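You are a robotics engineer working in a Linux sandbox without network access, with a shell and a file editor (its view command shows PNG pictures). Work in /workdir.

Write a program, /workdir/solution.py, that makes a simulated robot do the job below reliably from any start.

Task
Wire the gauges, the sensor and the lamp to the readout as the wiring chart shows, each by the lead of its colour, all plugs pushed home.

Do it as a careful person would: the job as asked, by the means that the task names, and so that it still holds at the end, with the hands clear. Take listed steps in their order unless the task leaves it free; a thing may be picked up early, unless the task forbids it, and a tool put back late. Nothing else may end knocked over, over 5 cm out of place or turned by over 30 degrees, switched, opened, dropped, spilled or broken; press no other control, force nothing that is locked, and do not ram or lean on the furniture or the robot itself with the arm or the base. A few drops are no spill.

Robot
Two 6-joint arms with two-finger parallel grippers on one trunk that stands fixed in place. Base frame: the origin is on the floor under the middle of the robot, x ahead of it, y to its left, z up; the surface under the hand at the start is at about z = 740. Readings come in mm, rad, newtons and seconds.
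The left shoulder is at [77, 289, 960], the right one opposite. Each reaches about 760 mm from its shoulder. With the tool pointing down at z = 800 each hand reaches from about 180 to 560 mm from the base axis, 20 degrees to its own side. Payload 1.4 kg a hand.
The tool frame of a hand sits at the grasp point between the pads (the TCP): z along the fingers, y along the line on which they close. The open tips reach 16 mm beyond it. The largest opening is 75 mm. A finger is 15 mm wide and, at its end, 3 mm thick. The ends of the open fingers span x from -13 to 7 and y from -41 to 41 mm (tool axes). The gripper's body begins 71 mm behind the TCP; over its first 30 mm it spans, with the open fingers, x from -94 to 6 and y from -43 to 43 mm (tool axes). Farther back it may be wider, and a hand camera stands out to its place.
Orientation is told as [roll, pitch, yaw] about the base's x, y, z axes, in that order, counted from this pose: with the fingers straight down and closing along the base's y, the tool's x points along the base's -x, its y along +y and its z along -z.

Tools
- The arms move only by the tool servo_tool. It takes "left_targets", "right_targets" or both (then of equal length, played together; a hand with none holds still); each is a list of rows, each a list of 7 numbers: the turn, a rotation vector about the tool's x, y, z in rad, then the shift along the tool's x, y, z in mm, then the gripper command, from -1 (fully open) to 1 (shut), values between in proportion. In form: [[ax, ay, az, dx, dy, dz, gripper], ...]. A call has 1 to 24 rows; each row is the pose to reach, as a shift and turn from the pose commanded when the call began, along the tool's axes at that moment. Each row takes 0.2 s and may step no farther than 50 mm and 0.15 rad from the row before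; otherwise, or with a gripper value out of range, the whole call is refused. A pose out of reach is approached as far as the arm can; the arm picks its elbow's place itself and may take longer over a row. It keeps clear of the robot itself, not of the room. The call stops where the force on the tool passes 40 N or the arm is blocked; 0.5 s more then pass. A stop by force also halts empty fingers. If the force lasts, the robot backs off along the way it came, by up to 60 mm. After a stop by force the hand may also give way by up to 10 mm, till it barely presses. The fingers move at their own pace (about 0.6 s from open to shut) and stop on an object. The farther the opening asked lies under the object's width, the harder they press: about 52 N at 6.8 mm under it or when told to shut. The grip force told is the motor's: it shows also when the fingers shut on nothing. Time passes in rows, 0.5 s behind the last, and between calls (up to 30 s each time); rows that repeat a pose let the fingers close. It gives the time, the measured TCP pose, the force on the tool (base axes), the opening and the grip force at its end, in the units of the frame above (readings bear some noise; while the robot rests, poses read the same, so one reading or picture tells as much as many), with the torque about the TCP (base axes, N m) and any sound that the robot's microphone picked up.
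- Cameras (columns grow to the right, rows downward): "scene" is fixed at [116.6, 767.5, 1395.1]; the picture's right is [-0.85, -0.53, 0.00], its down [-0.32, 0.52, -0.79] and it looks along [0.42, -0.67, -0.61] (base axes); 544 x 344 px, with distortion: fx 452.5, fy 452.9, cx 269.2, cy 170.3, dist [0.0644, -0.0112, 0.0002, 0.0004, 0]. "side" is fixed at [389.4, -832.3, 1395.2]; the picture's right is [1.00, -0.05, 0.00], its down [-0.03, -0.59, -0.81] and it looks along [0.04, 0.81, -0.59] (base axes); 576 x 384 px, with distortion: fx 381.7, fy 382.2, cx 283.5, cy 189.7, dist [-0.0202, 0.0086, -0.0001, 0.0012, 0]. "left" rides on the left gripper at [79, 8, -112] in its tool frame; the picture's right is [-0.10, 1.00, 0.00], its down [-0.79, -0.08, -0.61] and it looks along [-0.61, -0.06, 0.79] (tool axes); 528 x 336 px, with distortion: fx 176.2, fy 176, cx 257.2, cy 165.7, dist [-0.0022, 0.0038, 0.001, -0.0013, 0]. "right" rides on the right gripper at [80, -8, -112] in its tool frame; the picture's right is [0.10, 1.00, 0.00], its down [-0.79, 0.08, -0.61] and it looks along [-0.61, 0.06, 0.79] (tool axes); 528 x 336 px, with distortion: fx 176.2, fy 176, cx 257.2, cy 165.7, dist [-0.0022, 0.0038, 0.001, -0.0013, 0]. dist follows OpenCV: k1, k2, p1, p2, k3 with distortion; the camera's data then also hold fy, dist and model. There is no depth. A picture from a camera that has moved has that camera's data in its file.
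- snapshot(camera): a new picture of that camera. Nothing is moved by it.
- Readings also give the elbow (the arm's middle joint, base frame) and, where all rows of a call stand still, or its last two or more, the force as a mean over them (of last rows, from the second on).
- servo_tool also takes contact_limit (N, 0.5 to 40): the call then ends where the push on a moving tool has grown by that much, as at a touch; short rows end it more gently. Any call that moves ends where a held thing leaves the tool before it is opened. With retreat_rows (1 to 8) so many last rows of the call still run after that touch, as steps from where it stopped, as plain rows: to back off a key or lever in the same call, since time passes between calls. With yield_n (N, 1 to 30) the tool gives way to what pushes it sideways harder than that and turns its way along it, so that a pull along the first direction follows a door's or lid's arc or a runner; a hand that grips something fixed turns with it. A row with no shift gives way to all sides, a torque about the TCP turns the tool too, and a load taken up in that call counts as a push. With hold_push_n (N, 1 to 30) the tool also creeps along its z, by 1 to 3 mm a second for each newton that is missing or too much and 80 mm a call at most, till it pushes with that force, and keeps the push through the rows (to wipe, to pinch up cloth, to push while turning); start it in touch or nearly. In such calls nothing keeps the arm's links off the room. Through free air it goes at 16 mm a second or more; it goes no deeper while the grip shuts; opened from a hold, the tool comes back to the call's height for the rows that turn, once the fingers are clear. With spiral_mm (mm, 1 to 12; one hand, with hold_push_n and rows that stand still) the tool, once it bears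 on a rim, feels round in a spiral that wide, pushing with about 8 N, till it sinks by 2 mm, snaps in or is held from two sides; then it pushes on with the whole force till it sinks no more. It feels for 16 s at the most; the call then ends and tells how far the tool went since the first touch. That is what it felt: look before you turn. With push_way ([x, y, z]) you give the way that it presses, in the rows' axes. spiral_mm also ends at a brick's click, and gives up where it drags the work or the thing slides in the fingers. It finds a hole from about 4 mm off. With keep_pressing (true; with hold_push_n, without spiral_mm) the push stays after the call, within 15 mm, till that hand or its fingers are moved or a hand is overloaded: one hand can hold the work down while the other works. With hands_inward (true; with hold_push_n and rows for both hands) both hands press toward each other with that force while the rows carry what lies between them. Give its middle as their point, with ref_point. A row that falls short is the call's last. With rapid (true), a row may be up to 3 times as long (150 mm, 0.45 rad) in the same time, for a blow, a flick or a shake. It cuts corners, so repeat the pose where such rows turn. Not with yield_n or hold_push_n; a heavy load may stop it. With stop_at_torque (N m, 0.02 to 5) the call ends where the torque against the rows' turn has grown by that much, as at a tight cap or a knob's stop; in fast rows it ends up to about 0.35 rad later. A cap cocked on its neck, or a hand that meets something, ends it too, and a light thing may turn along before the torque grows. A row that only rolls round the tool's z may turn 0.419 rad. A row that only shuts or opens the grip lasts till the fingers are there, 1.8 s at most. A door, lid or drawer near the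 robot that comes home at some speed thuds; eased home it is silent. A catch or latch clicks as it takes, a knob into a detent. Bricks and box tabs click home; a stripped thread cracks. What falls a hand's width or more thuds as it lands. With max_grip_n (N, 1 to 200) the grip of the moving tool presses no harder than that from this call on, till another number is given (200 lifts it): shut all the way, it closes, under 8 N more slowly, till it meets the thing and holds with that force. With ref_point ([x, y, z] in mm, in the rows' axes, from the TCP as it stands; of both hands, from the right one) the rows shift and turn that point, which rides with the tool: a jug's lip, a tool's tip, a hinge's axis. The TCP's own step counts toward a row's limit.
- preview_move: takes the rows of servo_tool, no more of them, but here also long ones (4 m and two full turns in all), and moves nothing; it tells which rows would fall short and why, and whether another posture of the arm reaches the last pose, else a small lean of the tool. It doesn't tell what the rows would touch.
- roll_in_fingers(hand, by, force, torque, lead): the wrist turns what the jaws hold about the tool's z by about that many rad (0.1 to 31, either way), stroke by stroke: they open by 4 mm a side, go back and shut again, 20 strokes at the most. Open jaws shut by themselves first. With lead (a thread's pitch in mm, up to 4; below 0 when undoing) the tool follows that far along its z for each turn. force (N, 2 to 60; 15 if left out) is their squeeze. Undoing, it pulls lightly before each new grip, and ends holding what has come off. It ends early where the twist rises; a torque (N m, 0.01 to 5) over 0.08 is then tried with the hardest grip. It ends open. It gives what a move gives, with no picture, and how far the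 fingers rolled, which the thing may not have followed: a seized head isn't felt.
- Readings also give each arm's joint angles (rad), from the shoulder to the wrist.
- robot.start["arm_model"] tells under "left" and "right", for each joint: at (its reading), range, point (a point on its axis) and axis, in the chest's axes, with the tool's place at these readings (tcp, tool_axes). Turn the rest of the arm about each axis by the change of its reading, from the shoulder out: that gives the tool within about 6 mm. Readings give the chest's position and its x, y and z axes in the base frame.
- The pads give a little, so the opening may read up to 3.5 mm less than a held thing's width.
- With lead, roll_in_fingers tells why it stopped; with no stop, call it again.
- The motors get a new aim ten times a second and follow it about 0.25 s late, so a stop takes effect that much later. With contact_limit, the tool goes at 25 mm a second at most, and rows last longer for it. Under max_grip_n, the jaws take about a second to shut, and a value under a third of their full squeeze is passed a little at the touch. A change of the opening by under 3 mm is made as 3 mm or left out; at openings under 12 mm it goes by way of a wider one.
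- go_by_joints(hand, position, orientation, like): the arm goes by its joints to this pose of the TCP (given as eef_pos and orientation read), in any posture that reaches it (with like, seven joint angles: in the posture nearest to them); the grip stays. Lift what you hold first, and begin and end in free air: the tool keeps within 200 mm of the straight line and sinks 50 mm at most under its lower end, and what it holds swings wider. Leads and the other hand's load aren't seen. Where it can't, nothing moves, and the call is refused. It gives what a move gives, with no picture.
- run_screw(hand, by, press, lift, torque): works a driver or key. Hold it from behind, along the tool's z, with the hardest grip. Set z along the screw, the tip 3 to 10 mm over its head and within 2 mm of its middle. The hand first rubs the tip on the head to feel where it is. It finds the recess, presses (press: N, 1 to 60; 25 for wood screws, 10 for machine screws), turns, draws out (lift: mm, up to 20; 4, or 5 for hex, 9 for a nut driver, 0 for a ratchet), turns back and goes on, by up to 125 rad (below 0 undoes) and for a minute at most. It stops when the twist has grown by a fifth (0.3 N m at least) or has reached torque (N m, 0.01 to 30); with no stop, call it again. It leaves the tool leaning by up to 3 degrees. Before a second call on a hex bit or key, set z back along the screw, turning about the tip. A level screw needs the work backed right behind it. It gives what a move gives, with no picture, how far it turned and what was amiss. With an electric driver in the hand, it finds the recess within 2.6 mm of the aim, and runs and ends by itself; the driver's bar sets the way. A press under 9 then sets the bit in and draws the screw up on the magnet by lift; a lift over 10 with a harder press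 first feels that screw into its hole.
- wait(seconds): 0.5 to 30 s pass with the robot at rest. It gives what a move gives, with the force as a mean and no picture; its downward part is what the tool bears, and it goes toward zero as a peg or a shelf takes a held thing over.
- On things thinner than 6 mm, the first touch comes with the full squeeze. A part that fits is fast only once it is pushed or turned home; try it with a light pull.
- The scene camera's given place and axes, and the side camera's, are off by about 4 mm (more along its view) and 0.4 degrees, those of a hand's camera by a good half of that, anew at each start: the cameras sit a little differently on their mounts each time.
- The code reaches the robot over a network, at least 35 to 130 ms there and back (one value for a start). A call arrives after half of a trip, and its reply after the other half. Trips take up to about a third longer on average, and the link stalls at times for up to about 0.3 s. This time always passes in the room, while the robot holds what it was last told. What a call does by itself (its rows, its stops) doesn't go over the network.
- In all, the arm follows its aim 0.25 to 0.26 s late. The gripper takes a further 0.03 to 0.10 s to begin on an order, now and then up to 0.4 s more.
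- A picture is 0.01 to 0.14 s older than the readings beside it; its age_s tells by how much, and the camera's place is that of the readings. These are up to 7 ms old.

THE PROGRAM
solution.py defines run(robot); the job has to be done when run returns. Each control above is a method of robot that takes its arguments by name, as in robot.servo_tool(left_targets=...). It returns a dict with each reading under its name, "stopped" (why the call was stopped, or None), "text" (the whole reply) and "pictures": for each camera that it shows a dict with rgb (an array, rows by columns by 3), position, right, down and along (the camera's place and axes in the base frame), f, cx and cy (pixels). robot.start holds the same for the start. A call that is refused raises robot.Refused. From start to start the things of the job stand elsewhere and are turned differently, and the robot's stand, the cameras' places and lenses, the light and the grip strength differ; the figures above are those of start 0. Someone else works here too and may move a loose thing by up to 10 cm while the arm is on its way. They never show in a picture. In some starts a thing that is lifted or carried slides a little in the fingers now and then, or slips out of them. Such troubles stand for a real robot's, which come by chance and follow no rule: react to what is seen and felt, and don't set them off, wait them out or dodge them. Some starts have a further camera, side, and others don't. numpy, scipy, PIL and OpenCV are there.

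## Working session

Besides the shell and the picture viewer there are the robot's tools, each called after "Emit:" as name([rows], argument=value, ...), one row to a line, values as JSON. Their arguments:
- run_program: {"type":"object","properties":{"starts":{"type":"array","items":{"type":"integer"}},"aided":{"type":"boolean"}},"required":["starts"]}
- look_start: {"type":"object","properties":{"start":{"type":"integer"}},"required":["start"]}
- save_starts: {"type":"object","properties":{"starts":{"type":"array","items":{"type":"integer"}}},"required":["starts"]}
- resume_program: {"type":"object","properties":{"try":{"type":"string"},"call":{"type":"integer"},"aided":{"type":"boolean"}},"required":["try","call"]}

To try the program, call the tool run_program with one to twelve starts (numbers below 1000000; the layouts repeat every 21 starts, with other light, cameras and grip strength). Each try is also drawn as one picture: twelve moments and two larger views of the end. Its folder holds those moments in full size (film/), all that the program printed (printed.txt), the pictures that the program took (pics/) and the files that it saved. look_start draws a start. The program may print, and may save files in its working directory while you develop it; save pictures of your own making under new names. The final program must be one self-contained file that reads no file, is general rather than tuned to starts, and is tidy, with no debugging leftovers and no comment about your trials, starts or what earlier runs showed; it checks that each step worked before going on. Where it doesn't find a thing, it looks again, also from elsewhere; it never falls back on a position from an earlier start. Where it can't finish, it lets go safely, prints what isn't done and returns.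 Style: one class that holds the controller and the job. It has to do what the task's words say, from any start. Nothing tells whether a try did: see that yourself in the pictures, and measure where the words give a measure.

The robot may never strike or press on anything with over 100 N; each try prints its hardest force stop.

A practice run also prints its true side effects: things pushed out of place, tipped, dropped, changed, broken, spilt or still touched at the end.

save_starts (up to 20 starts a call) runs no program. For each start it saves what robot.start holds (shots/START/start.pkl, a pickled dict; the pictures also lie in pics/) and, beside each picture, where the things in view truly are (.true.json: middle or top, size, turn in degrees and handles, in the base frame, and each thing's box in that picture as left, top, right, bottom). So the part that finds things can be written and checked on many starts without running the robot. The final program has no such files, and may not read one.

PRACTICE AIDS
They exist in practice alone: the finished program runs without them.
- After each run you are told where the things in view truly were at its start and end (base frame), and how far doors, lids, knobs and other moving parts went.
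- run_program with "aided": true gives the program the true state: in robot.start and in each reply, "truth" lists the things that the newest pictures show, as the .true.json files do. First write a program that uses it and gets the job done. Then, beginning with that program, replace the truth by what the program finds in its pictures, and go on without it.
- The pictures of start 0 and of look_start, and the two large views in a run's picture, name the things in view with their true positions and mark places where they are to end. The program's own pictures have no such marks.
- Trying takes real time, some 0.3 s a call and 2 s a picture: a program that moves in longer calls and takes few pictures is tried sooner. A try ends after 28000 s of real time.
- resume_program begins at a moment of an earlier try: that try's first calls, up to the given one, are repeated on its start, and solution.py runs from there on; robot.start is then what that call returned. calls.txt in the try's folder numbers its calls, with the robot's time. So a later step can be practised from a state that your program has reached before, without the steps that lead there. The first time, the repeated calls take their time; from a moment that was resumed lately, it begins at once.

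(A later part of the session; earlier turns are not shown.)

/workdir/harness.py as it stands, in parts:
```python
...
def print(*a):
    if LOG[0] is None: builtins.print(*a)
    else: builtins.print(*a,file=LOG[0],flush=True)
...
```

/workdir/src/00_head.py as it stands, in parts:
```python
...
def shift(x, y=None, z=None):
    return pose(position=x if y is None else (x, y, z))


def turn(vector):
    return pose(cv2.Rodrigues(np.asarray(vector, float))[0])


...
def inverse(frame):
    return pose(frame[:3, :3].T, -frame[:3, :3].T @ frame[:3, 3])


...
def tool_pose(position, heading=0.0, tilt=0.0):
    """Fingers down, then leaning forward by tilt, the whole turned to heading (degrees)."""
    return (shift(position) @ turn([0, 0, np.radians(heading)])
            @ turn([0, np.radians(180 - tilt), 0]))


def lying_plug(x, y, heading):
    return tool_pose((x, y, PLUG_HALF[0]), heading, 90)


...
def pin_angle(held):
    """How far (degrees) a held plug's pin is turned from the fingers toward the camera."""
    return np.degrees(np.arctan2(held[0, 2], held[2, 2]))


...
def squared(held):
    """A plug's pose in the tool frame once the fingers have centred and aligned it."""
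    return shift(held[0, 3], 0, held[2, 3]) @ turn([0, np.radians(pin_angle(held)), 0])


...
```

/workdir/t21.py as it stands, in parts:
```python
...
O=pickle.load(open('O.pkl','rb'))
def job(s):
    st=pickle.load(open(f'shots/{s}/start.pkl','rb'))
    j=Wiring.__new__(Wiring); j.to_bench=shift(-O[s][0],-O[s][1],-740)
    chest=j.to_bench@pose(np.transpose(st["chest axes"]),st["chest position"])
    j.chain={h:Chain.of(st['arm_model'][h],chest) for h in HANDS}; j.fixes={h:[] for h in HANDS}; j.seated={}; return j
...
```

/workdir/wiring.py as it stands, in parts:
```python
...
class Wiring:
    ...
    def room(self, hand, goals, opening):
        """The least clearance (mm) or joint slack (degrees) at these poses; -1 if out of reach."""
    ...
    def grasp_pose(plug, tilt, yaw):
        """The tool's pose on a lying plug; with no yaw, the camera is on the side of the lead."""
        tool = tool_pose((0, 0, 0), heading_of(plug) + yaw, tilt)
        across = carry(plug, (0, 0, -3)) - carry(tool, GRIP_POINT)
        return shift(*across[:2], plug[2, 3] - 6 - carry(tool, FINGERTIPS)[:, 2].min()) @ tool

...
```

```bash
cd /workdir; sed -n 1,330p src/30*.py
```

```text
# ---------------------------------------------------------------- the robot and its job

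class Wiring:
    """The controller and the job.

    The arms' readings are some millimetres and degrees off.  Every picture of the bench from a
    hand's camera gives a fix on that error, and all goals are true poses in the bench frame.
    """

    def __init__(self, robot):
        self.robot, self.reading = robot, robot.start
        start, pictures = robot.start, robot.start["pictures"]
        self.fixed_cameras = [name for name in pictures if name not in HANDS]
        self.to_bench = inverse(locate_bench([View.of(pictures[c]) for c in self.fixed_cameras]))
        chest = self.to_bench @ pose(np.transpose(start["chest axes"]), start["chest position"])
        self.chain = {hand: Chain.of(start["arm_model"][hand], chest) for hand in HANDS}
        self.aim = {hand: self.read(hand) for hand in HANDS}
        self.opening = dict.fromkeys(HANDS, FULL_OPENING)
        self.fixes = {hand: [] for hand in HANDS}
        self.error_model = dict.fromkeys(HANDS)
        self.mounting = {hand: find_mounting([self.in_tool_frame(hand, pictures[hand])])
                         for hand in HANDS}
        self.held = dict.fromkeys(HANDS)        # the plug's pose in the tool frame
        self.seated = {}                        # socket: colour
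        self.maps = {}                          # colour: where on the table it was seen
        self.tether = None                      # where the lead in work leaves its seated plug

    # ------------------------------------------------------------ where the hands are

    def read(self, hand):
        rotation = Rotation.from_euler("xyz", self.reading[f"{hand}_orientation"]).as_matrix()
        return self.to_bench @ pose(rotation * (-1, 1, -1), self.reading[f"{hand}_eef_pos"])

    def angles(self, hand):
        return np.array(self.reading[f"{hand}_joint angles"])[JOINTS]

    def width(self, hand):
        return self.reading[f"{hand}_gripper_width"]

    def error_causes(self, hand, angles):
        """How offsets of the joints, the tool and the bench move the tool, each scaled to its size."""
        tool, jacobian = self.chain[hand].jacobian(angles)
        bench = np.eye(6)
        bench[:3, 3:] = np.cross(np.eye(3), tool[:3, 3]).T
        return np.hstack([jacobian * np.radians([0.5, 0.5, 0.7, 2, 2, 2]),
                          np.kron(np.eye(2), tool[:3, :3]) * sizes(3, 1.5),
                          bench * sizes((10, 10, 2), (0.2, 0.2, 1.5))])

    @staticmethod
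    def error_link(first, second):
        """The covariance between the errors in two postures, each given as (angles, causes)."""
        apart = np.sum((first[0] - second[0]) ** 2)
        local = np.exp(-apart / 0.8) + 0.2 * np.exp(-apart / 0.03)
        return first[1] @ second[1].T + local * spread(1.5, 0.5)

    def add_fix(self, hand, error, covariance):
        angles, fixes = self.angles(hand), self.fixes[hand]
        for fix in fixes:
            fix[2] += spread(0.4, 0.1) * np.exp(-np.sum((fix[0][0] - angles) ** 2))
        fixes.append([(angles, self.error_causes(hand, angles)), error, covariance])
        del fixes[:-50]
        links = np.block([[self.error_link(a[0], b[0]) + a[2] * (a is b) for b in fixes]
                          for a in fixes])
        self.error_model[hand] = np.linalg.inv(links)

    def error(self, hand, angles):
        """The nudge from the read pose to the true one in a posture, and its covariance."""
        posture, fixes = (angles, self.error_causes(hand, angles)), self.fixes[hand]
        covariance = self.error_link(posture, posture)
        if not fixes:
            return np.zeros(6), covariance
        links = np.hstack([self.error_link(posture, fix[0]) for fix in fixes])
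        gain = links @ self.error_model[hand]
        return gain @ np.concatenate([fix[1] for fix in fixes]), covariance - gain @ links.T

    def where(self, hand):
        return nudge(self.read(hand), self.error(hand, self.angles(hand))[0])

    def posture_for(self, hand, goal):
        """The pose to be read and the joint angles that truly put the tool at the goal, or None."""
        chain = self.chain[hand]
        angles = chain.solve(goal)
        for _ in range(2):
            if angles is None:
                return None
            read = nudge(goal, -self.error(hand, angles)[0])
            angles = chain.solve(read, angles)
        return None if angles is None else (read, angles)

    def spheres(self, hand):
        spheres = self.chain[hand].spheres(self.angles(hand), self.width(hand))
        spheres[:, :3] = carry(self.where(hand) @ inverse(self.read(hand)), spheres[:, :3])
        return spheres

    # ------------------------------------------------------------ looking

    def in_tool_frame(self, hand, picture):
        return View.of(picture).moved(inverse(self.read(hand)) @ self.to_bench)

    def look(self, hand):
        """A view from the hand's camera, set right by the bench wherever that shows."""
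        return self.place(hand, self.robot.snapshot(camera=hand)["pictures"][hand])

    def place(self, hand, picture):
        tool = self.where(hand)
        view = self.in_tool_frame(hand, picture).moved(tool @ shift(self.mounting[hand]))
        for other in HANDS:
            view.block(self.spheres(other))
        for corners in hand_hulls(self.width(hand)):
            view.cover(carry(tool, corners))
        if self.held[hand] is not None:
            view.block([(*carry(tool @ self.held[hand], (0, 0, z)), 13) for z in (-30, -15, 0, 15)])
        doubt = self.error(hand, self.angles(hand))[1] + spread(1.5, 0.5)
        correction, covariance, backing = register(view, tool[:3, 3], doubt)
        if backing >= 15:
            self.add_fix(hand, difference(correction @ tool, self.read(hand)), 2 * covariance)
            view = view.moved(self.where(hand) @ inverse(tool))
        view.block([(*carry(socket_frame(name), (0, 0, z)), 11) for name in self.seated for z in (-9, -23)])
        self.note(hand, view, backing, difference(correction @ tool, tool))
        return view

    def note(self, *args):
        pass

    # ------------------------------------------------------------ moving

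    def servo(self, hand, poses, pressing=False, **options):
        """Play poses, as they are to be read; tells whether all were played.

        In free air the poses count from where the tool is, so its lag does not add up.
        """
        for first in range(0, len(poses), 24):
            rows = [twist_of(inverse(self.aim[hand]) @ goal)[[3, 4, 5, 0, 1, 2]].tolist()
                    + [1 - 2 * self.opening[hand] / FULL_OPENING] for goal in poses[first:first + 24]]
            self.reading = self.robot.servo_tool(**{f"{hand}_targets": rows}, **options)
            halted = self.reading["stopped"] or "out of reach" in self.reading["text"]
            self.aim[hand] = poses[first + len(rows) - 1]
            if halted:
                self.aim[hand] = self.read(hand)
                return False
        if not pressing:
            self.aim[hand] = self.read(hand)
        return True

    def glide(self, hand, *goals, step=20, **options):
        """Move straight through true poses."""
        poses = [self.aim[hand]]
        for goal in goals:
            posture = self.posture_for(hand, goal)
            if posture is None:
                raise Trouble(f"the {hand} hand cannot reach its goal")
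            poses += between(poses[-1], posture[0], step, 0.1)
        return self.servo(hand, poses[1:], **options)

    def settle(self, hand, goal, within=0.5):
        """Go to a true pose and take up the lag of the soft joints."""
        for _ in range(3):
            if not self.glide(hand, goal):
                raise Trouble(f"the {hand} hand was stopped")
            if np.abs(difference(goal, self.where(hand)) / sizes(within, within)).max() < 1:
                return

    def grip(self, hand, opening, force=200):
        self.opening[hand] = opening
        self.servo(hand, [self.aim[hand]] * 2, pressing=True, max_grip_n=force)

    def obstacles(self):
        boxes = [*HOUSINGS.values(), *FITTINGS, CHART_ROOM]
        for name, (length, half) in product(self.seated, ((32, 8), (46, 3))):
            x, y, z = SOCKETS[name]
            boxes.append((x - length, x, y - half, y + half, z + half) if name in DEVICE_SOCKETS
                         else (x - half, x + half, y - half, y + half, z + length))
        low, high = box_limits(boxes)
        shelf = carry(self.to_bench, np.reshape(SHELF, (3, 2)).T)
        return np.vstack([low, shelf[0]]), np.vstack([high, shelf[1]])

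    def clearance(self, hand, angles, opening, held=None):
        """How far the arm in this posture, with what it holds, keeps off everything that stands."""
        chain = self.chain[hand]
        read = chain.links(angles)[0]
        tool = nudge(read, self.error(hand, angles)[0])
        spheres = chain.spheres(angles, opening)
        spheres[:, :3] = carry(tool @ inverse(read), spheres[:, :3])
        over_table = (spheres[:, 2] - spheres[:, 3])[spheres[:, 3] > 7].min()
        if held is not None:
            plug = carry(tool @ held, [(0, 0, -9), (0, 0, 9), (0, 0, 26)])
            spheres = np.vstack([spheres, np.c_[plug, (9, 9, 3)]])
        return min(over_table, (box_distance(spheres[:, :3], *self.obstacles()) - spheres[:, 3]).min())

    def room(self, hand, goals, opening):
        """The least clearance (mm) or joint slack (degrees) at these poses; -1 if out of reach."""
        least = np.inf
        for goal in goals:
            posture = self.posture_for(hand, goal)
            if posture is None:
                return -1
            least = min(least, self.chain[hand].slack(posture[1]),
                        self.clearance(hand, posture[1], opening))
            if least < 0:
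                break
        return least

    def spare_lead(self, tool, held):
        """How much farther the tool could take a held lead from its seated end."""
        if self.tether is None:
            return np.inf
        tail = tool[:3, 3] - 40 * (tool @ held)[:3, 2]
        return LEAD_SPAN - np.linalg.norm(held[:3, 3]) - np.linalg.norm(tail - self.tether)

    def travel(self, hand, goal, via=()):
        """Rise, swing over by way of those poses `via` that are in reach, and come down to the goal."""
        chain, here, held = self.chain[hand], self.where(hand), self.held[hand]
        opening = self.opening[hand] if held is None else 16
        best = (-np.inf, None, None)
        for height, back in ((100, 0), (100, 40), (150, 0), (150, 60), (70, 30), (230, 0), (230, 60),
                             (250, 130)):
            raised = [shift(*back * unit(chain.points[0, :2] - p[:2, 3]), max(0, height - p[2, 3])) @ p
                      for p in (here, *via, goal)]
            stops = [self.posture_for(hand, p) for p in (*raised, goal)]
            if any(stops[k] is None for k in (0, -2, -1)):
                continue
            over = [stops[0][1]]
            for _, angles in filter(None, stops[1:-1]):
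                over += list(np.linspace(over[-1], angles,
                                         2 + int(np.abs(angles - over[-1]).max() / 0.1)))[1:]
            ends = [chain.solve(p, stop[1])
                    for stop, end in ((stops[0], self.read(hand)), (stops[-2], stops[-1][0]))
                    for p in between(stop[0], end, 20, 1)[:-1]]
            if any(angles is None for angles in ends):
                continue
            way = [chain.links(angles)[0] for angles in over]
            room = min([self.clearance(hand, angles, opening, held) - 15 for angles in over]
                       + [self.clearance(hand, angles, opening) for angles in ends])
            if held is not None and self.tether is not None:
                spare = [self.spare_lead(p, held) for p in (self.read(hand), stops[-1][0], *way)]
                room = min(room, min(spare) - min(0, min(spare[:2]) - 15))
            if room > best[0]:
                best = (room, way, stops)
            if room > 0:
                break
        room, way, stops = best
        if room < -12:
            raise Trouble(f"the {hand} hand finds no free way")
        poses = [self.aim[hand]]
        for waypoint in (stops[0][0], *way[1:-1], stops[-2][0], stops[-1][0]):
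            poses += between(poses[-1], waypoint, 35, 0.14)
        if not self.servo(hand, poses[1:]):
            raise Trouble(f"the {hand} hand was stopped on its way")

    def bring(self, hand, goal):
        """Carry a lead to the goal, round the instruments so that it hooks on none of them."""
        here, side = self.where(hand), SIDE[hand]
        x, y = here[:2, 3]
        via = []
        if x > DEVICE_SOCKETS["lamp"][0]:
            y = side * max(side * y, OUTSIDE)
            via.append(shift(0, y - here[1, 3], 0) @ here)
        if x > LANE:
            via.append(pose(goal[:3, :3], (LANE, y, 0)))
        if goal[0, 3] > LANE and abs(goal[1, 3]) < OUTSIDE - 50:
            via.append(pose(goal[:3, :3], (LANE, goal[1, 3], 0)))
        self.travel(hand, goal, via)

    def bear(self, hand, goal, point, forces):
        """Command a true pose, and as much more as the soft joints give to each push at the point."""
        posture = self.posture_for(hand, goal)
        if posture is None:
            raise Trouble(f"the {hand} hand cannot reach its goal")
        chain, angles, poses = self.chain[hand], posture[1], [self.aim[hand]]
        for force in forces:
            torques = chain.jacobian(angles)[1].T @ np.r_[force, np.cross(point - goal[:3, 3], force)]
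            poses += between(poses[-1], chain.links(angles + torques / STIFFNESS)[0], 20, 0.1)
        return self.servo(hand, poses[1:], pressing=True)

    # ------------------------------------------------------------ finding the leads

    def chart_table(self, view):
        """Enter what the view shows of the table into the maps of the leads."""
        grid, pixels, seen = table_map(view, LEAD_RADIUS, MAP_STEP)
        seen &= np.linalg.norm(grid - view.eye, axis=-1) < 3.2 * view.eye[2]
        for colour in PIN_LENGTH:
            marks = sample(likeness(view.rgb, colour).astype(np.float32), pixels) * seen
            if colour == "black":
                marks *= long_marks(marks > 0.3, 50 / MAP_STEP)
            self.maps[colour] = np.where(seen, marks, self.maps[colour])

    def gaps(self, colour, unknown):
        """A map of the distance to the other leads; `unknown` tells whether unseen parts count."""
        others = np.max([marks for other, marks in self.maps.items() if other != colour], 0)
        free = np.uint8(np.nan_to_num(others, nan=unknown) < 0.35)
        return MAP_STEP * cv2.distanceTransform(free, cv2.DIST_L2, 3)

    def survey(self, hand, colour):
        """Look over the hand's side of the table; after each look, give the plugs found so far."""
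        plugs = []
        self.maps = {name: np.full(MAP_SHAPE, np.nan, np.float32) for name in PIN_LENGTH}
        for x, y, z, heading, tilt in VIEWPOINTS:
            goal = tool_pose((x, SIDE[hand] * y, z), SIDE[hand] * heading, tilt)
            if self.room(hand, [goal], GRASP_OPENING) < 5:
                continue
            self.opening[hand] = GRASP_OPENING
            self.travel(hand, goal)
            view = self.look(hand)
            self.chart_table(view)
            for score, plug in find_plugs(view, colour):
                if all(np.linalg.norm(plug[:2, 3] - other[:2, 3]) > 20 for other in plugs):
                    plugs.append(plug)
                    self.note_plug('found %.2f' % score, plug, 0)
            yield plugs

    # ------------------------------------------------------------ taking a plug

    @staticmethod
    def grasp_pose(plug, tilt, yaw):
        """The tool's pose on a lying plug; with no yaw, the camera is on the side of the lead."""
        tool = tool_pose((0, 0, 0), heading_of(plug) + yaw, tilt)
        across = carry(plug, (0, 0, -3)) - carry(tool, GRIP_POINT)
        return shift(*across[:2], plug[2, 3] - 6 - carry(tool, FINGERTIPS)[:, 2].min()) @ tool

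    def plan_grasp(self, hand, plug, ways, margin=3):
        """The first of these ways that has room, or None."""
        for way in ways:
            tool = self.grasp_pose(plug, *way)
            outward = shift(*3 * margin * unit(tool[:2, 3] - self.chain[hand].points[0, :2]), HOVER)
            if (self.room(hand, [tool, shift(0, 0, HOVER) @ tool], GRASP_OPENING) > margin
                    and self.posture_for(hand, outward @ tool)):
                return way
        return None

    def pick(self, hand, colour, plug, way):
```

```bash
cd /workdir; sed -n 330,700p src/30*.py
```

```text
    def pick(self, hand, colour, plug, way):
        self.opening[hand] = GRASP_OPENING
        self.travel(hand, shift(0, 0, HOVER) @ self.grasp_pose(plug, *way))
        view = self.look(hand)
        found = find_plugs(view, colour, plug[:2, 3], 26)
        if not found or found[0][1][:3, 2] @ plug[:3, 2] < 0.8:
            raise Trouble(f"the {colour} plug is not where it was")
        guesses = plug_guesses(view, found[0][1], self.error(hand, self.angles(hand))[1][2, 2])
        for height in (30, 17, 0, None):
            for k, (plug, doubt, score) in enumerate(guesses):
                plug, doubt, share = fit_plug(view, colour, plug, doubt + spread(0.6, 1))
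                guesses[k] = (plug, doubt, score + share)
            best = max(guesses, key=lambda guess: guess[2])[0]
            plug = unrolled(best)
            self.note_plug('table %s roll %.0f' % (np.array([g[2] for g in guesses]), np.degrees(twist_of(inverse(plug) @ best)[5])), plug, 0)
            if height is None:
                break
            tool = self.grasp_pose(plug, *way)
            if self.room(hand, [tool], GRASP_OPENING) < -1:
                raise Trouble(f"there is no room round the {colour} plug")
            self.glide(hand, shift(0, 0, height) @ tool, step=10)
            view = self.look(hand)
        held = inverse(self.where(hand)) @ plug
        self.grip(hand, 0)
        if not self.holds_plug(hand):
            raise Trouble(f"the fingers missed the {colour} plug")
        self.held[hand] = squared(held)
        self.note_plug('held w %.1f' % self.width(hand), held, 0)
        self.glide(hand, shift(0, 0, 45) @ tool)

    def holds_plug(self, hand):
        return PLUG_WIDTHS[0] < self.width(hand) < PLUG_WIDTHS[1]

    def pinch(self, hand, colour, plug, spot, way):
        """Take a lead by its cable, at a spot that is given like a lying plug."""
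        self.opening[hand] = GRASP_OPENING + 0.3 * abs(wrap(2 * way[1]) / 2)
        self.travel(hand, shift(0, 0, HOVER) @ self.grasp_pose(spot, *way))
        for height in (25, 10):
            view = self.look(hand)
            tint = likeness(view.rgb, colour).astype(np.float32)
            score, spot = find_cable(lambda points: sample(tint, view.project(points)), spot, 16)
            self.note_plug('cable %.2f' % score, spot, 0)
            if score < 0.3:
                raise Trouble(f"the {colour} lead is not where it was")
            tool = self.grasp_pose(spot, *way)
            self.glide(hand, shift(0, 0, height) @ tool, step=10)
        for height in range(4, -17, -3):
            self.glide(hand, shift(0, 0, height) @ tool, pressing=True)
            self.show(hand, 'down', shift(0, 0, height) @ tool)
            if self.where(hand)[2, 3] - tool[2, 3] > height + 2.2:
                break
        self.grip(hand, 0)
        self.show(hand, 'pinched')
        if not 1.5 < self.width(hand) < 7:
            self.grip(hand, GRASP_OPENING)
            self.glide(hand, shift(0, 0, 20) @ tool)
            raise Trouble(f"the fingers missed the {colour} lead")
        ahead = lying_plug(*tool[:2, 3], heading_of(tool) - 180 * (abs(way[1]) > 90))
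        self.held[hand] = squared(inverse(tool) @ ahead
                                  @ shift(0, 0, np.linalg.norm(plug[:2, 3] - spot[:2, 3])))
        self.glide(hand, shift(0, 0, 20) @ tool)

    def note_plug(self, *args):
        pass

    def plan_rest(self, hand, colour):
        """The tool's pose to lay the held plug in a free place, where it can be taken from behind."""
        gaps, held = self.gaps(colour, 1), self.held[hand]
        now, shoulder = self.where(hand), self.chain[hand].points[0]
        flip = 180 * (pin_angle(held) > 45)
        slope = np.radians(0 if flip else max(0, pin_angle(held) + 45))
        laid = (shift(min(0, 5 - 30 * np.sin(slope)), 0, 0) @ turn([0, slope, 0])
                @ turn([0, 0, np.radians(flip)]) @ inverse(held))
        options = []
        for x, y, roll in product(range(-60, 141, 20), range(140, 441, 20), range(-90, 91, 15)):
            place = np.array([x, SIDE[hand] * y])
            plug = lying_plug(*place, bearing(place - shoulder[:2]) + roll)
            tool = plug @ laid
            free = at_places(gaps, carry(plug, [(0, 0, z) for z in (-40, -20, 0, 20)]))
            cost = (4 * max(0, 32 - free[1:].min()) + max(0, 15 - free[0])
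                    + 0.5 * abs(wrap(heading_of(tool) - heading_of(now)))
                    + 0.12 * np.linalg.norm(tool[:2, 3] - now[:2, 3])
                    + 0.5 * max(0, abs(roll) - 55) + 0.5 * max(0, SIDE[hand] * roll - 30)
                    + 3 * max(0, 45 - self.spare_lead(tool, held)))
            if abs(wrap(roll + flip)) <= 105:
                options.append((cost, plug))
        for _, plug in sorted(options, key=lambda option: option[0])[:400]:
            tools = (self.grasp_pose(plug, 25, 0), plug @ laid)
            if self.room(hand, [*tools, *(shift(0, 0, 90) @ tool for tool in tools)], 80) > 8:
                return plug @ laid
        raise Trouble(f"there is no place to lay the {colour} plug")

    def put_down(self, hand, colour):
        tool = self.plan_rest(hand, colour)
        self.note_plug('rest', tool @ self.held[hand], 0)
        self.bring(hand, shift(0, 0, 30) @ tool)
        self.look(hand)
        self.glide(hand, shift(0, 0, 1) @ tool, step=10)
        self.let_go(hand, GRASP_OPENING)
        self.glide(hand, shift(0, 0, 40) @ tool)

    def let_go(self, hand, opening):
        self.grip(hand, opening)
        self.held[hand] = None

    def options(self, hand, colour, plugs):
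        """What can be done with these plugs, the best first, as (ready, action, arguments).

        A lead keeps its bend.  It is first taken by the plug from which it bends outward, so that
        the other one comes to lie on the open table.
        """
        gaps, marks = self.gaps(colour, 0), np.nan_to_num(self.maps[colour])
        leads = [(plug, trace_cable(marks, plug)) for plug in plugs]
        inward = [self.tether is None and SIDE[hand] * bend_of(plug, spots + plugs) < 0
                  for plug, spots in leads]
        for wrong in (False, True):
            chosen = [lead for lead, flag in zip(leads, inward) if flag == wrong]
            for ways, (plug, _) in product((FROM_BEHIND, FROM_AHEAD), chosen):
                way = self.plan_grasp(hand, plug, ways)
                if way:
                    yield ways is FROM_BEHIND and not wrong, self.pick, (plug, way)
            for margin, (plug, spots) in product((10, 2), chosen):
                for spot in spots:
                    way = (at_places(gaps, spot[:3, 3]) > 12
                           and self.plan_grasp(hand, spot, CABLE_WAYS, margin))
                    if way:
                        yield False, self.pinch, (plug, spot, way)
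                        break

    def fetch(self, hand, colour, skip):
        """Take a loose plug from behind, or else lay it better; tells which was done.

        So many of the best options are skipped, since they have just failed.
        """
        for plugs in self.survey(hand, colour):
            best = next(self.options(hand, colour, plugs), (False,))
            if best[0] or len(plugs) >= (2 if self.tether is None else 1):
                break
        options = list(islice(self.options(hand, colour, plugs), skip + 1))
        if not options:
            raise Trouble(f"no {colour} plug is found within reach")
        ready, action, arguments = options[skip % len(options)]
        print('  option', ready, action.__name__, arguments[0][:2, 3], arguments[-1])
        action(hand, colour, *arguments)
        if not ready:
            self.put_down(hand, colour)
        return ready

    # ------------------------------------------------------------ plugging in

    def plan_socket(self, hand, name, held):
        """The socket's frame, turned about its axis to suit the arm, and the room that it has there."""
        def rate(frame):
            tools = [frame @ shift(0, 0, z) @ inverse(held) for z in (-16, -60)]
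            room = self.room(hand, tools, RELEASE_OPENING)
            if room < 0:
                return room, room, frame
            bend = np.degrees(self.posture_for(hand, tools[1])[1][2])
            return min(room, 5) + 0.1 * min(bend, 80) - 0.03 * abs(heading_of(frame)), room, frame

        frames = ([socket_frame(name)] if name in DEVICE_SOCKETS else
                  [tool_pose(SOCKETS[name], heading) for heading in range(-90, 91, 15)])
        _, room, frame = max(map(rate, frames), key=lambda rated: rated[0])
        return frame, room

    def check_held(self, hand, colour, stay=1.5):
        """Measure the plug's pose in the fingers anew; gives the line of sight to it."""
        view = self.look(hand).moved(inverse(self.where(hand)))
        if not self.holds_plug(hand):
            raise Trouble(f"the {colour} plug has slipped out")
        held, clear = find_held(view, colour, self.held[hand], self.width(hand), stay)
        if clear > 1:
            self.held[hand] = held
        self.note_plug('held clear %.1f w %.1f ' % (clear, self.width(hand)) + self.versus(hand), held, 0)
        return unit((held[:3, 3] - view.eye) * (1, 0, 1))

    def pivot(self, hand, colour, target):
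        """Turn the held plug to this pin angle, in a light grip, against the readout's end."""
        held, side = self.held[hand], SIDE[hand]
        first, wall = pin_angle(held), HOUSINGS["readout"][3] + 1

        def turned(angle):
            return shift(PIVOT) @ turn([0, np.radians(angle - first), 0]) @ shift(-PIVOT) @ held

        def tool(angle, gap=0):
            lean = np.interp(angle, (-100, -50, -10, 30), (92, 55, 35, 25))
            pin = tool_pose((-25, side * (wall + gap), 25), -side * 90, lean)
            return pin @ inverse(turned(angle) @ pin_tip(colour))

        def overshoot(angle):
            return abs(side * (self.where(hand) @ turned(angle) @ pin_tip(colour))[1, 3] - wall)

        self.bring(hand, tool(first, 14))
        self.look(hand)
        self.glide(hand, tool(first, 3))
        self.grip(hand, 0, LIGHT_GRIP)
        for angles in np.linspace(first, target, 2 * int(1.5 + (target - first) / 16)).reshape(-1, 2):
            self.glide(hand, *map(tool, angles), step=5)
            print('  pivot %.1f' % (side * difference(self.where(hand), tool(angles[1]))[1]), self.reading[hand + '_grip_force'])
        for _ in range(4):
            self.glide(hand, tool(target))
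            print('  pivot %.1f' % (side * difference(self.where(hand), tool(target))[1]), self.reading[hand + '_grip_force'])
            if side * difference(self.where(hand), tool(target))[1] < 1.5:
                break
        self.grip(hand, 0)
        self.held[hand] = turned(min(np.arange(target - 25, target + 15), key=overshoot))
        self.note_plug('held', self.held[hand], 0)
        self.glide(hand, tool(target, 10), shift(0, 0, 40) @ tool(target, 10))
        self.check_held(hand, colour, 0)

    def pin_goal(self, hand, socket, place):
        """The tool's pose that has the pin's tip at a place in the socket's frame."""
        return socket @ shift(place) @ inverse(self.held[hand] @ pin_tip(self.colour))

    def pin_place(self, hand, socket):
        return (inverse(socket) @ self.where(hand) @ self.held[hand] @ pin_tip(self.colour))[:3, 3]

    def press(self, hand, socket, spot, force, wiggle=0):
        """Push the pin on at a spot, with a sideways force that goes round; gives its depth."""
        depth = max(self.pin_place(hand, socket)[2], -1) + 1.2 * np.sign(force + 0.1)
        around = np.linspace(0, 2 * np.pi, 6, endpoint=False) if wiggle else []
        forces = [(wiggle * np.cos(a), wiggle * np.sin(a), force) for a in around] + [(0, 0, force)]
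        self.bear(hand, self.pin_goal(hand, socket, (*spot, depth)), socket[:3, 3],
                  np.array(forces) @ socket[:3, :3].T)
        self.note_press(hand, socket, force)
        return self.pin_place(hand, socket)[2]

    def note_press(self, *args):
        pass

    def probe(self, hand, socket, spot):
        """How deep the pin goes at this spot under a light push."""
        for depth in (-8, -4):
            self.glide(hand, self.pin_goal(hand, socket, (*spot, depth)))
        for force in (0, 2):
            depth = self.press(hand, socket, spot, force)
        for _ in range(8):
            before, depth = depth, self.press(hand, socket, spot, 4)
            if depth < before + 0.7:
                break
        return self.press(hand, socket, spot, 6)

    def back_off(self, hand, socket, depth):
        """Take the push off the pin and draw it back to this depth."""
        place = (*self.pin_place(hand, socket)[:2], depth)
        self.bear(hand, self.pin_goal(hand, socket, place), socket[:3, 3], np.zeros((1, 3)))

    def line_up(self, hand, colour, socket):
        """Bring the pin before the socket, and feel how far off the housing's face is."""
        self.bring(hand, self.pin_goal(hand, socket, (0, 0, -30)))
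        self.check_held(hand, colour)
        self.glide(hand, self.pin_goal(hand, socket, (0, 0, -14)))
        sight = self.check_held(hand, colour)
        short = self.probe(hand, socket, BESIDE) - FACE_DEPTH
        self.back_off(hand, socket, short - 6)
        self.held[hand] = squared(shift(-short * sight / (sight @ self.held[hand][:3, 2]))
                                  @ self.held[hand])
        self.look(hand)
        self.note_plug('held short %.1f ' % short + self.versus(hand), self.held[hand], 0)

    # ------------------------------------------------------------ the job

    def connect(self, hand, colour, name):
        """Put a loose plug of this colour into the socket; tells whether that worked."""
        failures = 0
        for _ in range(ATTEMPTS):
            try:
                ways = [DEVICE_WAY] if name in DEVICE_SOCKETS else READOUT_WAYS
                if not self.fetch(hand, colour, ways, failures):
                    failures = 0
                    continue
                self.mark(f'{name}_held')
                if name in READOUT_SOCKETS:
                    self.stand_up(hand, colour)
                    self.mark(f'{name}_up')
                self.insert(hand, colour, name)
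                self.mark(f'{name}_done')
                return True
            except Trouble as trouble:
                print(f"Trying again: {trouble}.")
                failures += 1
                self.recover(hand, colour)
        return False

    def recover(self, hand, colour):
        """Lay down whatever the hand still holds, and lift the hand clear."""
        if self.held[hand] is not None and self.width(hand) > 1.5:
            self.put_down(hand, colour)
        else:
            self.let_go(hand, GRASP_OPENING)

    def park(self, hand):
        self.opening[hand] = GRASP_OPENING
        self.travel(hand, tool_pose((-60, SIDE[hand] * 420, 200), SIDE[hand] * 10))

    def wire(self):
        for hand in HANDS:
            self.look(hand)
            self.park(hand)
        for colour, device, channel in WIRING:
            hand = "left" if DEVICE_SOCKETS[device][1] > 0 else "right"
            self.colour = colour
            if device not in self.seated:
                self.tether = None
                if not self.connect(hand, colour, device):
                    continue
            self.tether = np.subtract(DEVICE_SOCKETS[device], (44, 0, 0))
            if channel not in self.seated:
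                self.connect(hand, colour, channel)
                self.park(hand)
```

View /workdir/start0/pics/000_scene.png

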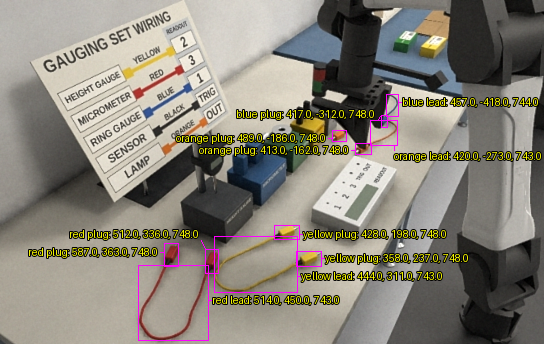

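```bash
cd /workdir; ls runs; cat solution.py; cat t37.py; sed -n '/def stand_up/,/def connect/p' src_025/30_job.py
```

```text
003_start0
004_start0
005_start0
006_start0
007_start0
008_start0
009_start0
010_start0
011_start0
012_start1
012_start17
012_start3
012_start9
013_start0
014_start0
015_start0
016_start0
017_start0
018_start0
019_start0
020_start0
021_start0
022_start0
023_start0
024_start0
025_start0
025_start2
026_start0
026_start12
027_start0
027_start21
import sys; sys.path.insert(0,'/workdir')
from harness import *
class Exp(Dev):
    def tell(s,hand,tag):
        T=s.where(hand); t=min([t for t in s.truth() if t[0].startswith(s.colour)],key=lambda t:np.linalg.norm(t[1]-T[:3,3]))
        tilt=np.degrees(np.arctan2(-SIDE[hand]*T[1,2],-T[2,2]))
        print('  T',tag,'c',carry(inverse(T),t[1]).round(1),'alpha %.0f'%(tilt-t[3]),'grip',s.reading[hand+'_grip_force'],s.width(hand))
    def pivot(s,hand,colour,target,force,leans,P):
        held,side=s.held[hand],SIDE[hand]; first,wall=pin_angle(held),111
        def turned(angle): return shift(P)@turn([0,np.radians(angle-first),0])@shift(-P)@held
        def tool(angle,gap=0):
            lean=np.interp(angle,(-50,-10,30),leans)
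            return tool_pose((-25,side*(wall+gap),25),-side*90,lean)@inverse(turned(angle)@pin_tip(colour))
        s.travel(hand,tool(first,14)); s.look(hand); s.glide(hand,tool(first,3)); s.tell(hand,'start')
        s.grip(hand,0,force)
        for a in np.linspace(first,target,11)[1:]:
            s.glide(hand,tool(a),step=5); s.tell(hand,'%.0f lag %.1f model %s'%(a,side*difference(s.where(hand),tool(a))[1],turned(a)[[0,2],3].round(1)))
            if s.width(hand)<10: break
        s.glide(hand,tool(a)); s.tell(hand,'again')
        s.grip(hand,0); s.tell(hand,'shut'); s.held[hand]=turned(a)
        s.glide(hand,tool(a,10),shift(0,0,20)@tool(a,10)); s.look(hand); s.tell(hand,'free')
        s.glide(hand,shift(60,side*130,0)@tool(a,10)); s.let_go(hand,50)
def run(robot):
    j=Exp(robot); n=int(os.getcwd().split('start')[-1].split('_')[0])
    colour,hand=('orange','right') if n==0 else ('yellow','left'); j.colour=colour
    for h in HANDS: j.look(h); j.park(h)
    for force,leans,P in ((3,(55,35,25),PIVOT),(1.5,(45,25,15),PIVOT),(3,(45,25,15),np.array([-3,0,7.]))):
        print('TRIAL',force,leans,P)
        while not j.fetch(hand,colour,0): pass
        j.pivot(hand,colour,30,force,leans,P)
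from t21 import *
j=job(0)
for tilt in (-30,):
  plug=lying_plug(0,0,180); tool=j.grasp_pose(plug,tilt,180); held=squared(inverse(tool)@plug); print('tilt',tilt,held[:3,3],pin_angle(held))
  for s in (0,2,3,6,9,11,12,16,18,19):
    j=job(s); out=[]
    for c,dev,ch in WIRING:
        hand='left' if DEVICE_SOCKETS[dev][1]>0 else 'right'; j.seated[dev]=c
        G=lambda h:[tool_pose(SOCKETS[ch],h)@shift(0,0,z)@inverse(held) for z in (-16,-55)]
        r={h:j.room(hand,G(h),26) for h in range(-90,91,15)}
        out.append(ch+' '+''.join('.' if v<0 else str(min(9,int(v))) for v in r.values()))
        j.seated[ch]=c
    print('%2d'%s,np.round(O[s][:2]),' | '.join(out))
for s in (2,9,12,16):
  j=job(s); print(s,O[s][:2])
  for x in (100,40,-20):
    print(x,' '.join(''.join('#' if j.plan_grasp('right',lying_plug(x,y,h),[(-30,180)]) else '.' for h in range(-30,-211,-15)) for y in (-160,-220,-280,-340,-400)))
    def stand_up(self, hand, colour):
        """Turn the held plug in a light grip, against the readout's end, till its pin points ahead."""
        held, side = self.held[hand], SIDE[hand]
        wall, tip = HOUSINGS["readout"][3], shift(0, 0, PLUG_HALF[2] + PIN_LENGTH[colour])

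        def turned(share):
            angle = np.radians(share * (UPRIGHT - pin_angle(held)))
            return shift(PIVOT) @ turn([0, angle, 0]) @ shift(-PIVOT) @ held

        def tool(share, gap=0):
            pin = tool_pose((-25, side * (wall + 1 + gap), 18), -side * 90, 55 - 20 * share)
            return pin @ inverse(turned(share) @ tip)

        self.travel(hand, tool(0, 14))
        self.look(hand)
        self.glide(hand, tool(0, 3))
        self.grip(hand, 0, LIGHT_GRIP)
        for share in np.linspace(0, 1, 7)[1:]:
            self.glide(hand, tool(share), step=5)
            print('  pivot %.1f' % (side * difference(self.where(hand), tool(share))[1]), self.reading[hand + '_grip_force'])
        for _ in range(4):
            self.glide(hand, tool(1))
            print('  pivot %.1f' % (side * difference(self.where(hand), tool(1))[1]), self.reading[hand + '_grip_force'])
            if side * difference(self.where(hand), tool(1))[1] < 1.5:
                break
        self.grip(hand, 0)
        shares, here = np.linspace(0, 1.5, 91), self.where(hand)
        gaps = [side * (here @ turned(share) @ tip)[1, 3] - wall - 1 for share in shares]
        self.held[hand] = turned(shares[np.argmin(np.abs(gaps))])
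        self.note_plug('held', self.held[hand], 0)
        self.glide(hand, tool(1, 10), shift(0, 0, 45) @ tool(1, 10))
        self.check_held(hand, colour, 0)

    def insert(self, hand, colour, name):
        """Feel for the housing's face beside the socket, then for the socket, and push home."""
        socket = self.plan_socket(hand, name)
        pin = shift(0, 0, PLUG_HALF[2] + PIN_LENGTH[colour])

        def goal(spot, depth):
            return socket @ shift(*spot, depth) @ inverse(self.held[hand] @ pin)

        def place():
            return (inverse(socket) @ self.where(hand) @ self.held[hand] @ pin)[:3, 3]

        def press(spot, force, depth=None):
            depth = max(place()[2], -1) + 1.2 if depth is None else depth
            self.bear(hand, goal(spot, depth), socket[:3, 3], force * socket[:3, 2])
            if force > 4: print('  press', force, place(), self.reading[hand + '_ft_force'], 'snap' in self.reading['text'])
            return place()[2]

        def probe(spot):
            """How deep the pin goes at this spot under a light push."""
            for depth in (-8, -4):
                self.glide(hand, goal(spot, depth))
            for force in (0, 2):
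                depth = press(spot, force)
            for _ in range(8):
                before, depth = depth, press(spot, 4)
                if depth < before + 0.7:
                    break
            return press(spot, 6)

        def push_home(spot):
            """Push harder and harder while the pin goes in; tells whether it has snapped home."""
            for force in range(9, 34, 3):
                depth = press(spot, force)
                home = "snap" in self.reading["text"]
                if home or self.reading["stopped"] or not 0.4 * force < depth < 26:
                    break
            press(spot, 0, min(depth - 3, PIN_LENGTH[colour]))
            return home

        self.bring(hand, goal((0, 0), -30))
        self.check_held(hand, colour)
        self.glide(hand, goal((0, 0), -14))
        sight = self.check_held(hand, colour)
        short = probe(BESIDE) - FACE_DEPTH
        press(BESIDE, 0, short - 6)
        self.held[hand] = squared(shift(-short * sight / (sight @ self.held[hand][:3, 2]))
                                  @ self.held[hand])
        self.look(hand)
        self.note_plug('held short %.1f ' % short + self.versus(hand), self.held[hand], 0)
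        for spot in SEARCH:
            if probe(spot) > FACE_DEPTH + 2 and push_home(place()[:2]):
                break
            press(spot, 0, -6)
        else:
            self.glide(hand, goal((0, 0), -25))
            raise Trouble(f"the {colour} pin did not find its socket")
        self.let_go(hand, 27)
        self.seated[name] = colour
        self.look(hand)
        self.glide(hand, shift(0, 0, 20) @ self.where(hand) @ shift(0, 0, -30))
        self.look(hand)

    # ------------------------------------------------------------ the job

    def connect(self, hand, colour, name):
```

```bash
cd /workdir; cat t21.py; cat > t38.py <<'E'
from t21 import *
import sys
j=job(0)
print('headings -180..165 step 15')
for tilt in (45,50,60):
  plug=lying_plug(0,0,0); tool=j.grasp_pose(plug,tilt,0); held=squared(inverse(tool)@plug); print('tilt',tilt,held[:3,3],pin_angle(held))
  for s in (0,2,3,6,9,12,16,18,19):
    j=job(s); out=[]
    for c,dev,ch in WIRING:
        hand='left' if DEVICE_SOCKETS[dev][1]>0 else 'right'; j.seated[dev]=c
        G=lambda h:[tool_pose(SOCKETS[ch],h)@shift(0,0,z)@inverse(held) for z in (-16,-55)]
        r={h:j.room(hand,G(h),26) for h in range(-180,180,15)}
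        out.append(ch[0]+' '+''.join('.' if v==-1 else 'x' if v<0 else str(min(9,int(v))) for v in r.values()))
        j.seated[ch]=c
    print('%2d'%s,'%4d %4d'%tuple(O[s][:2]),' | '.join(out))
E
time python3 t38.py
```

```text
import sys,pickle; from harness import *
O=pickle.load(open('O.pkl','rb'))
def job(s):
    st=pickle.load(open(f'shots/{s}/start.pkl','rb'))
    j=Wiring.__new__(Wiring); j.to_bench=shift(-O[s][0],-O[s][1],-740)
    chest=j.to_bench@pose(np.transpose(st["chest axes"]),st["chest position"])
    j.chain={h:Chain.of(st['arm_model'][h],chest) for h in HANDS}; j.fixes={h:[] for h in HANDS}; j.seated={}; return j
if __name__=='__main__':
  j=job(0); print(np.degrees(j.chain['left'].limits))
  plug=lying_plug(0,0,180); tool=j.grasp_pose(plug,-30,180); held=squared(inverse(tool)@plug@turn([0,0,np.pi])); print(held)
  for s in range(21):
    j=job(s); out=[]
    for c,dev,ch in WIRING:
        hand='left' if DEVICE_SOCKETS[dev][1]>0 else 'right'
        r={h:j.room(hand,[tool_pose(SOCKETS[ch],h)@shift(0,0,z)@inverse(held) for z in (-16,-75)],26) for h in range(-50,51,10)}
        ok=[h for h in r if r[h]>3]
        out.append(f"{ch}:{min(ok) if ok else '-'}..{max(ok) if ok else '-'}({max(r.values()):.0f})")
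        j.seated[dev]=c; j.seated[ch]=c
    print(s,np.round(O[s][:2]),*out)
def restore(run,mark):
    j=Dev.__new__(Dev); j.__dict__.update(pickle.load(open(glob.glob(f'runs/{run}*/state_{mark}.pkl')[0],'rb'))); return j
headings -180..165 step 15
tilt 45 [-1.61  0.   14.63] -45.0
 0  352   30 3 .60xx..........x7xx..... | 1 .......xx..............9 | 2 .2xxx..........xxx0..... | T .......998...........xx2 | O ......599x..........xxx2
 2  349 -118 3 .6..............7....... | 1 ......xxx8..........3978 | 2 .2x............xxx...... | T .....99993........xxxxx. | O .....9997x.......xxxxxx.
 3  405  -70 3 .60.............7x...... | 1 .......xx............974 | 2 .2xx............xx...... | T ......999..........xxxx. | O .....7997..........xxxx.
 6  407  -18 3 .40x............7x...... | 1 .......xx.............78 | 2 .0xx............xx0..... | T ......999...........xxx. | O ......999...........xxx.
 9  299   25 3 .x0xx.........xx7x...... | 1 x.......x9............xx | 2 .xxxxx........xxxx0..... | T .......9991.........xxxx | O ......399x3.........xxxx
12  356   82 3 .20xxx.........x5xx..... | 1 0.......x..............9 | 2 ..xxxx.........xxx0x.... | T .......995...........xx2 | O .......990...........xx2
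16  407  -33 3 .50x............7x...... | 1 .......xx.............77 | 2 .2xx............xx0..... | T ......999...........xxx. | O ......999..........xxxx.
18  371   62 3 .10xx..........x6xx..... | 1 ........x..............9 | 2 ..xxxx.........xxx0..... | T .......990...........xx2 | O ......099x...........xx2
19  304 -124 3 xx.............07....... | 1 ......xxx91.........696x | 2 xxx............xx....... | T .....999991......xxxxxxx | O ....39997x......xxxxxxx.
tilt 50 [-1.09  0.   14.52] -40.00000000000001
 0  352   30 3 .8985..........x981..... | 1 .......xx.............39 | 2 .2xxxx.........xxx0..... | T .......999..........xxx2 | O ......5997..........xxx2
 2  349 -118 3 09..............9....... | 1 ......xxx9..........8998 | 2 .2x............xxx...... | T .....99998........xxxxx. | O .....9999x.......xxxxxx.
 3  405  -70 3 .99.............98...... | 1 .......xx............994 | 2 .2xx............xx...... | T ......999..........xxxx. | O .....7999..........xxxx.
 6  407  -18 3 .498............98...... | 1 .......xx.............98 | 2 .0xx............xx0..... | T ......999...........xxx. | O ......999..........xxxx.
 9  299   25 3 .8986.........x198...... | 1 4.......x9............94 | 2 .2xxxx.......xxxxx0..... | T .......9996.........xxx2 | O ......39997........xxxx2
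12  356   82 3 .29881.........x988..... | 1 1.......x..............9 | 2 ..xxxx.........xxx0x.... | T .......999...........xx2 | O .......999...........xx2
16  407  -33 3 .690............98...... | 1 .......xx.............97 | 2 .2xx............xx0..... | T ......999...........xxx. | O ......999..........xxxx.
18  371   62 3 .2988..........x988..... | 1 ........x..............9 | 2 ..xxxx.........xxx0..... | T .......994...........xx2 | O ......1996..........xxx2
19  304 -124 3 69.............99....... | 1 ......xxx96.........9999 | 2 42x............xx....... | T .....999996.....xxxxxxx0 | O ....19999x4....xxxxxxxx.
tilt 60 [-0.29  0.   14.03] -29.999999999999993
 0  352   30 3 .7999.........39990..... | 1 .......xx3............79 | 2 .21xxx........1xxx0..... | T .......9991.........xx13 | O ......49994........xxx13
 2  349 -118 3 09.............09....... | 1 ......2xx94........09996 | 2 .31............xxx...... | T .....699997.....xxxxxx1. | O .....9999960...xxxxxxx1.
 3  405  -70 3 .89.............99...... | 1 .......xx............993 | 2 .31x............xx...... | T ......9995........xxxx1. | O .....59994........xxxx1.
 6  407  -18 3 .499............99...... | 1 .......xx.............97 | 2 .01xx..........xxx0..... | T ......8993.........xxx1. | O ......9994.........xxx1.
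 9  299   25 3 .99993.......49999...... | 1 6.......x90...........99 | 2 .31xxx0x.....31xxx0..... | T .......99993.......xxx13 | O ......199996......xxxx13
12  356   82 3 .09999........49999..... | 1 1.......x............... | 2 ..1xxx0x......1xxx0..... | T .......999...........x13 | O .......999..........xx13
16  407  -33 3 .597............99...... | 1 .......xx.............96 | 2 .21xx..........xxx0..... | T ......9994.........xxx1. | O ......9994........xxxx1.
18  371   62 3 .19994.........9997..... | 1 ........x..............9 | 2 ..1xxx0.......1xxx0..... | T .......999...........x13 | O ......0999..........xx13
19  304 -124 3 694............99....... | 1 .......xx994.......79999 | 2 431x..........1xx....... | T .....7999999410xxxxxxx1. | O .....9999999531xxxxxxx1.
real	0m25.627s
user	0m25.319s
sys	0m0.153s
```

```bash
cd /workdir; cat > t39.py <<'E'
from t21 import *
import sys
j=job(0)
W={c:(c,d,h) for c,d,h in WIRING}
order=[W[c] for c in sys.argv[1].split(',')]
def heldat(alpha):
    tilt=min(45,alpha+90); plug=lying_plug(0,0,0); tool=j.grasp_pose(plug,tilt,0); held=squared(inverse(tool)@plug)
    return shift(PIVOT)@turn([0,np.radians(alpha-pin_angle(held)),0])@shift(-PIVOT)@held
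AL=[int(a) for a in sys.argv[2].split(',')]
print(AL)
for s in (0,1,3,4,6,7,9,11,12,16,17,18,19):
    j=job(s); out=[]
    for c,dev,ch in order:
        hand='left' if DEVICE_SOCKETS[dev][1]>0 else 'right'; j.seated[dev]=c; o=ch[0]+':'
        for al in AL:
            held=heldat(al)
            G=lambda h:[tool_pose(SOCKETS[ch],h)@shift(0,0,z)@inverse(held) for z in (-16,-55)]
            sd=SIDE[hand]
            for R in (range(-60,101,5),range(-190,-60,5)):
                r={h:j.room(hand,G(sd*h),24) for h in R}; b=max(r,key=r.get)
                o+=' %4d/%-2d'%(sd*b,min(r[b],9)) if r[b]>=0 else '    -   '
            o+=','
        out.append(o)
        j.seated[ch]=c
    print('%2d'%s,'%4d %4d'%tuple(O[s][:2]),' | '.join(out),flush=True)
E
(python3 t39.py red,yellow,blue -50,-45,-38 > o1.txt &  python3 t39.py blue,yellow,red -45,-30,-10 > o2.txt; wait); cat o1.txt o2.txt
```

```text
[-50, -45, -38]
[-45, -30, -10]Traceback (most recent call last):
  File "/workdir/t39.py", line 25, in <module>
    print('%2d'%s,'%4d %4d'%tuple(O[s][:2]),' | '.join(out),flush=True)
    ~~~~~^^^^^^^^^^^^^^^^^^^^^^^^^^^^^^^^^^^^^^^^^^^^^^^^^^^^^^^^^^^^^^
TypeError: print() got an unexpected keyword argument 'flush'
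Traceback (most recent call last):
  File "/workdir/t39.py", line 25, in <module>
    print('%2d'%s,'%4d %4d'%tuple(O[s][:2]),' | '.join(out),flush=True)
    ~~~~~^^^^^^^^^^^^^^^^^^^^^^^^^^^^^^^^^^^^^^^^^^^^^^^^^^^^^^^^^^^^^^
TypeError: print() got an unexpected keyword argument 'flush'
```

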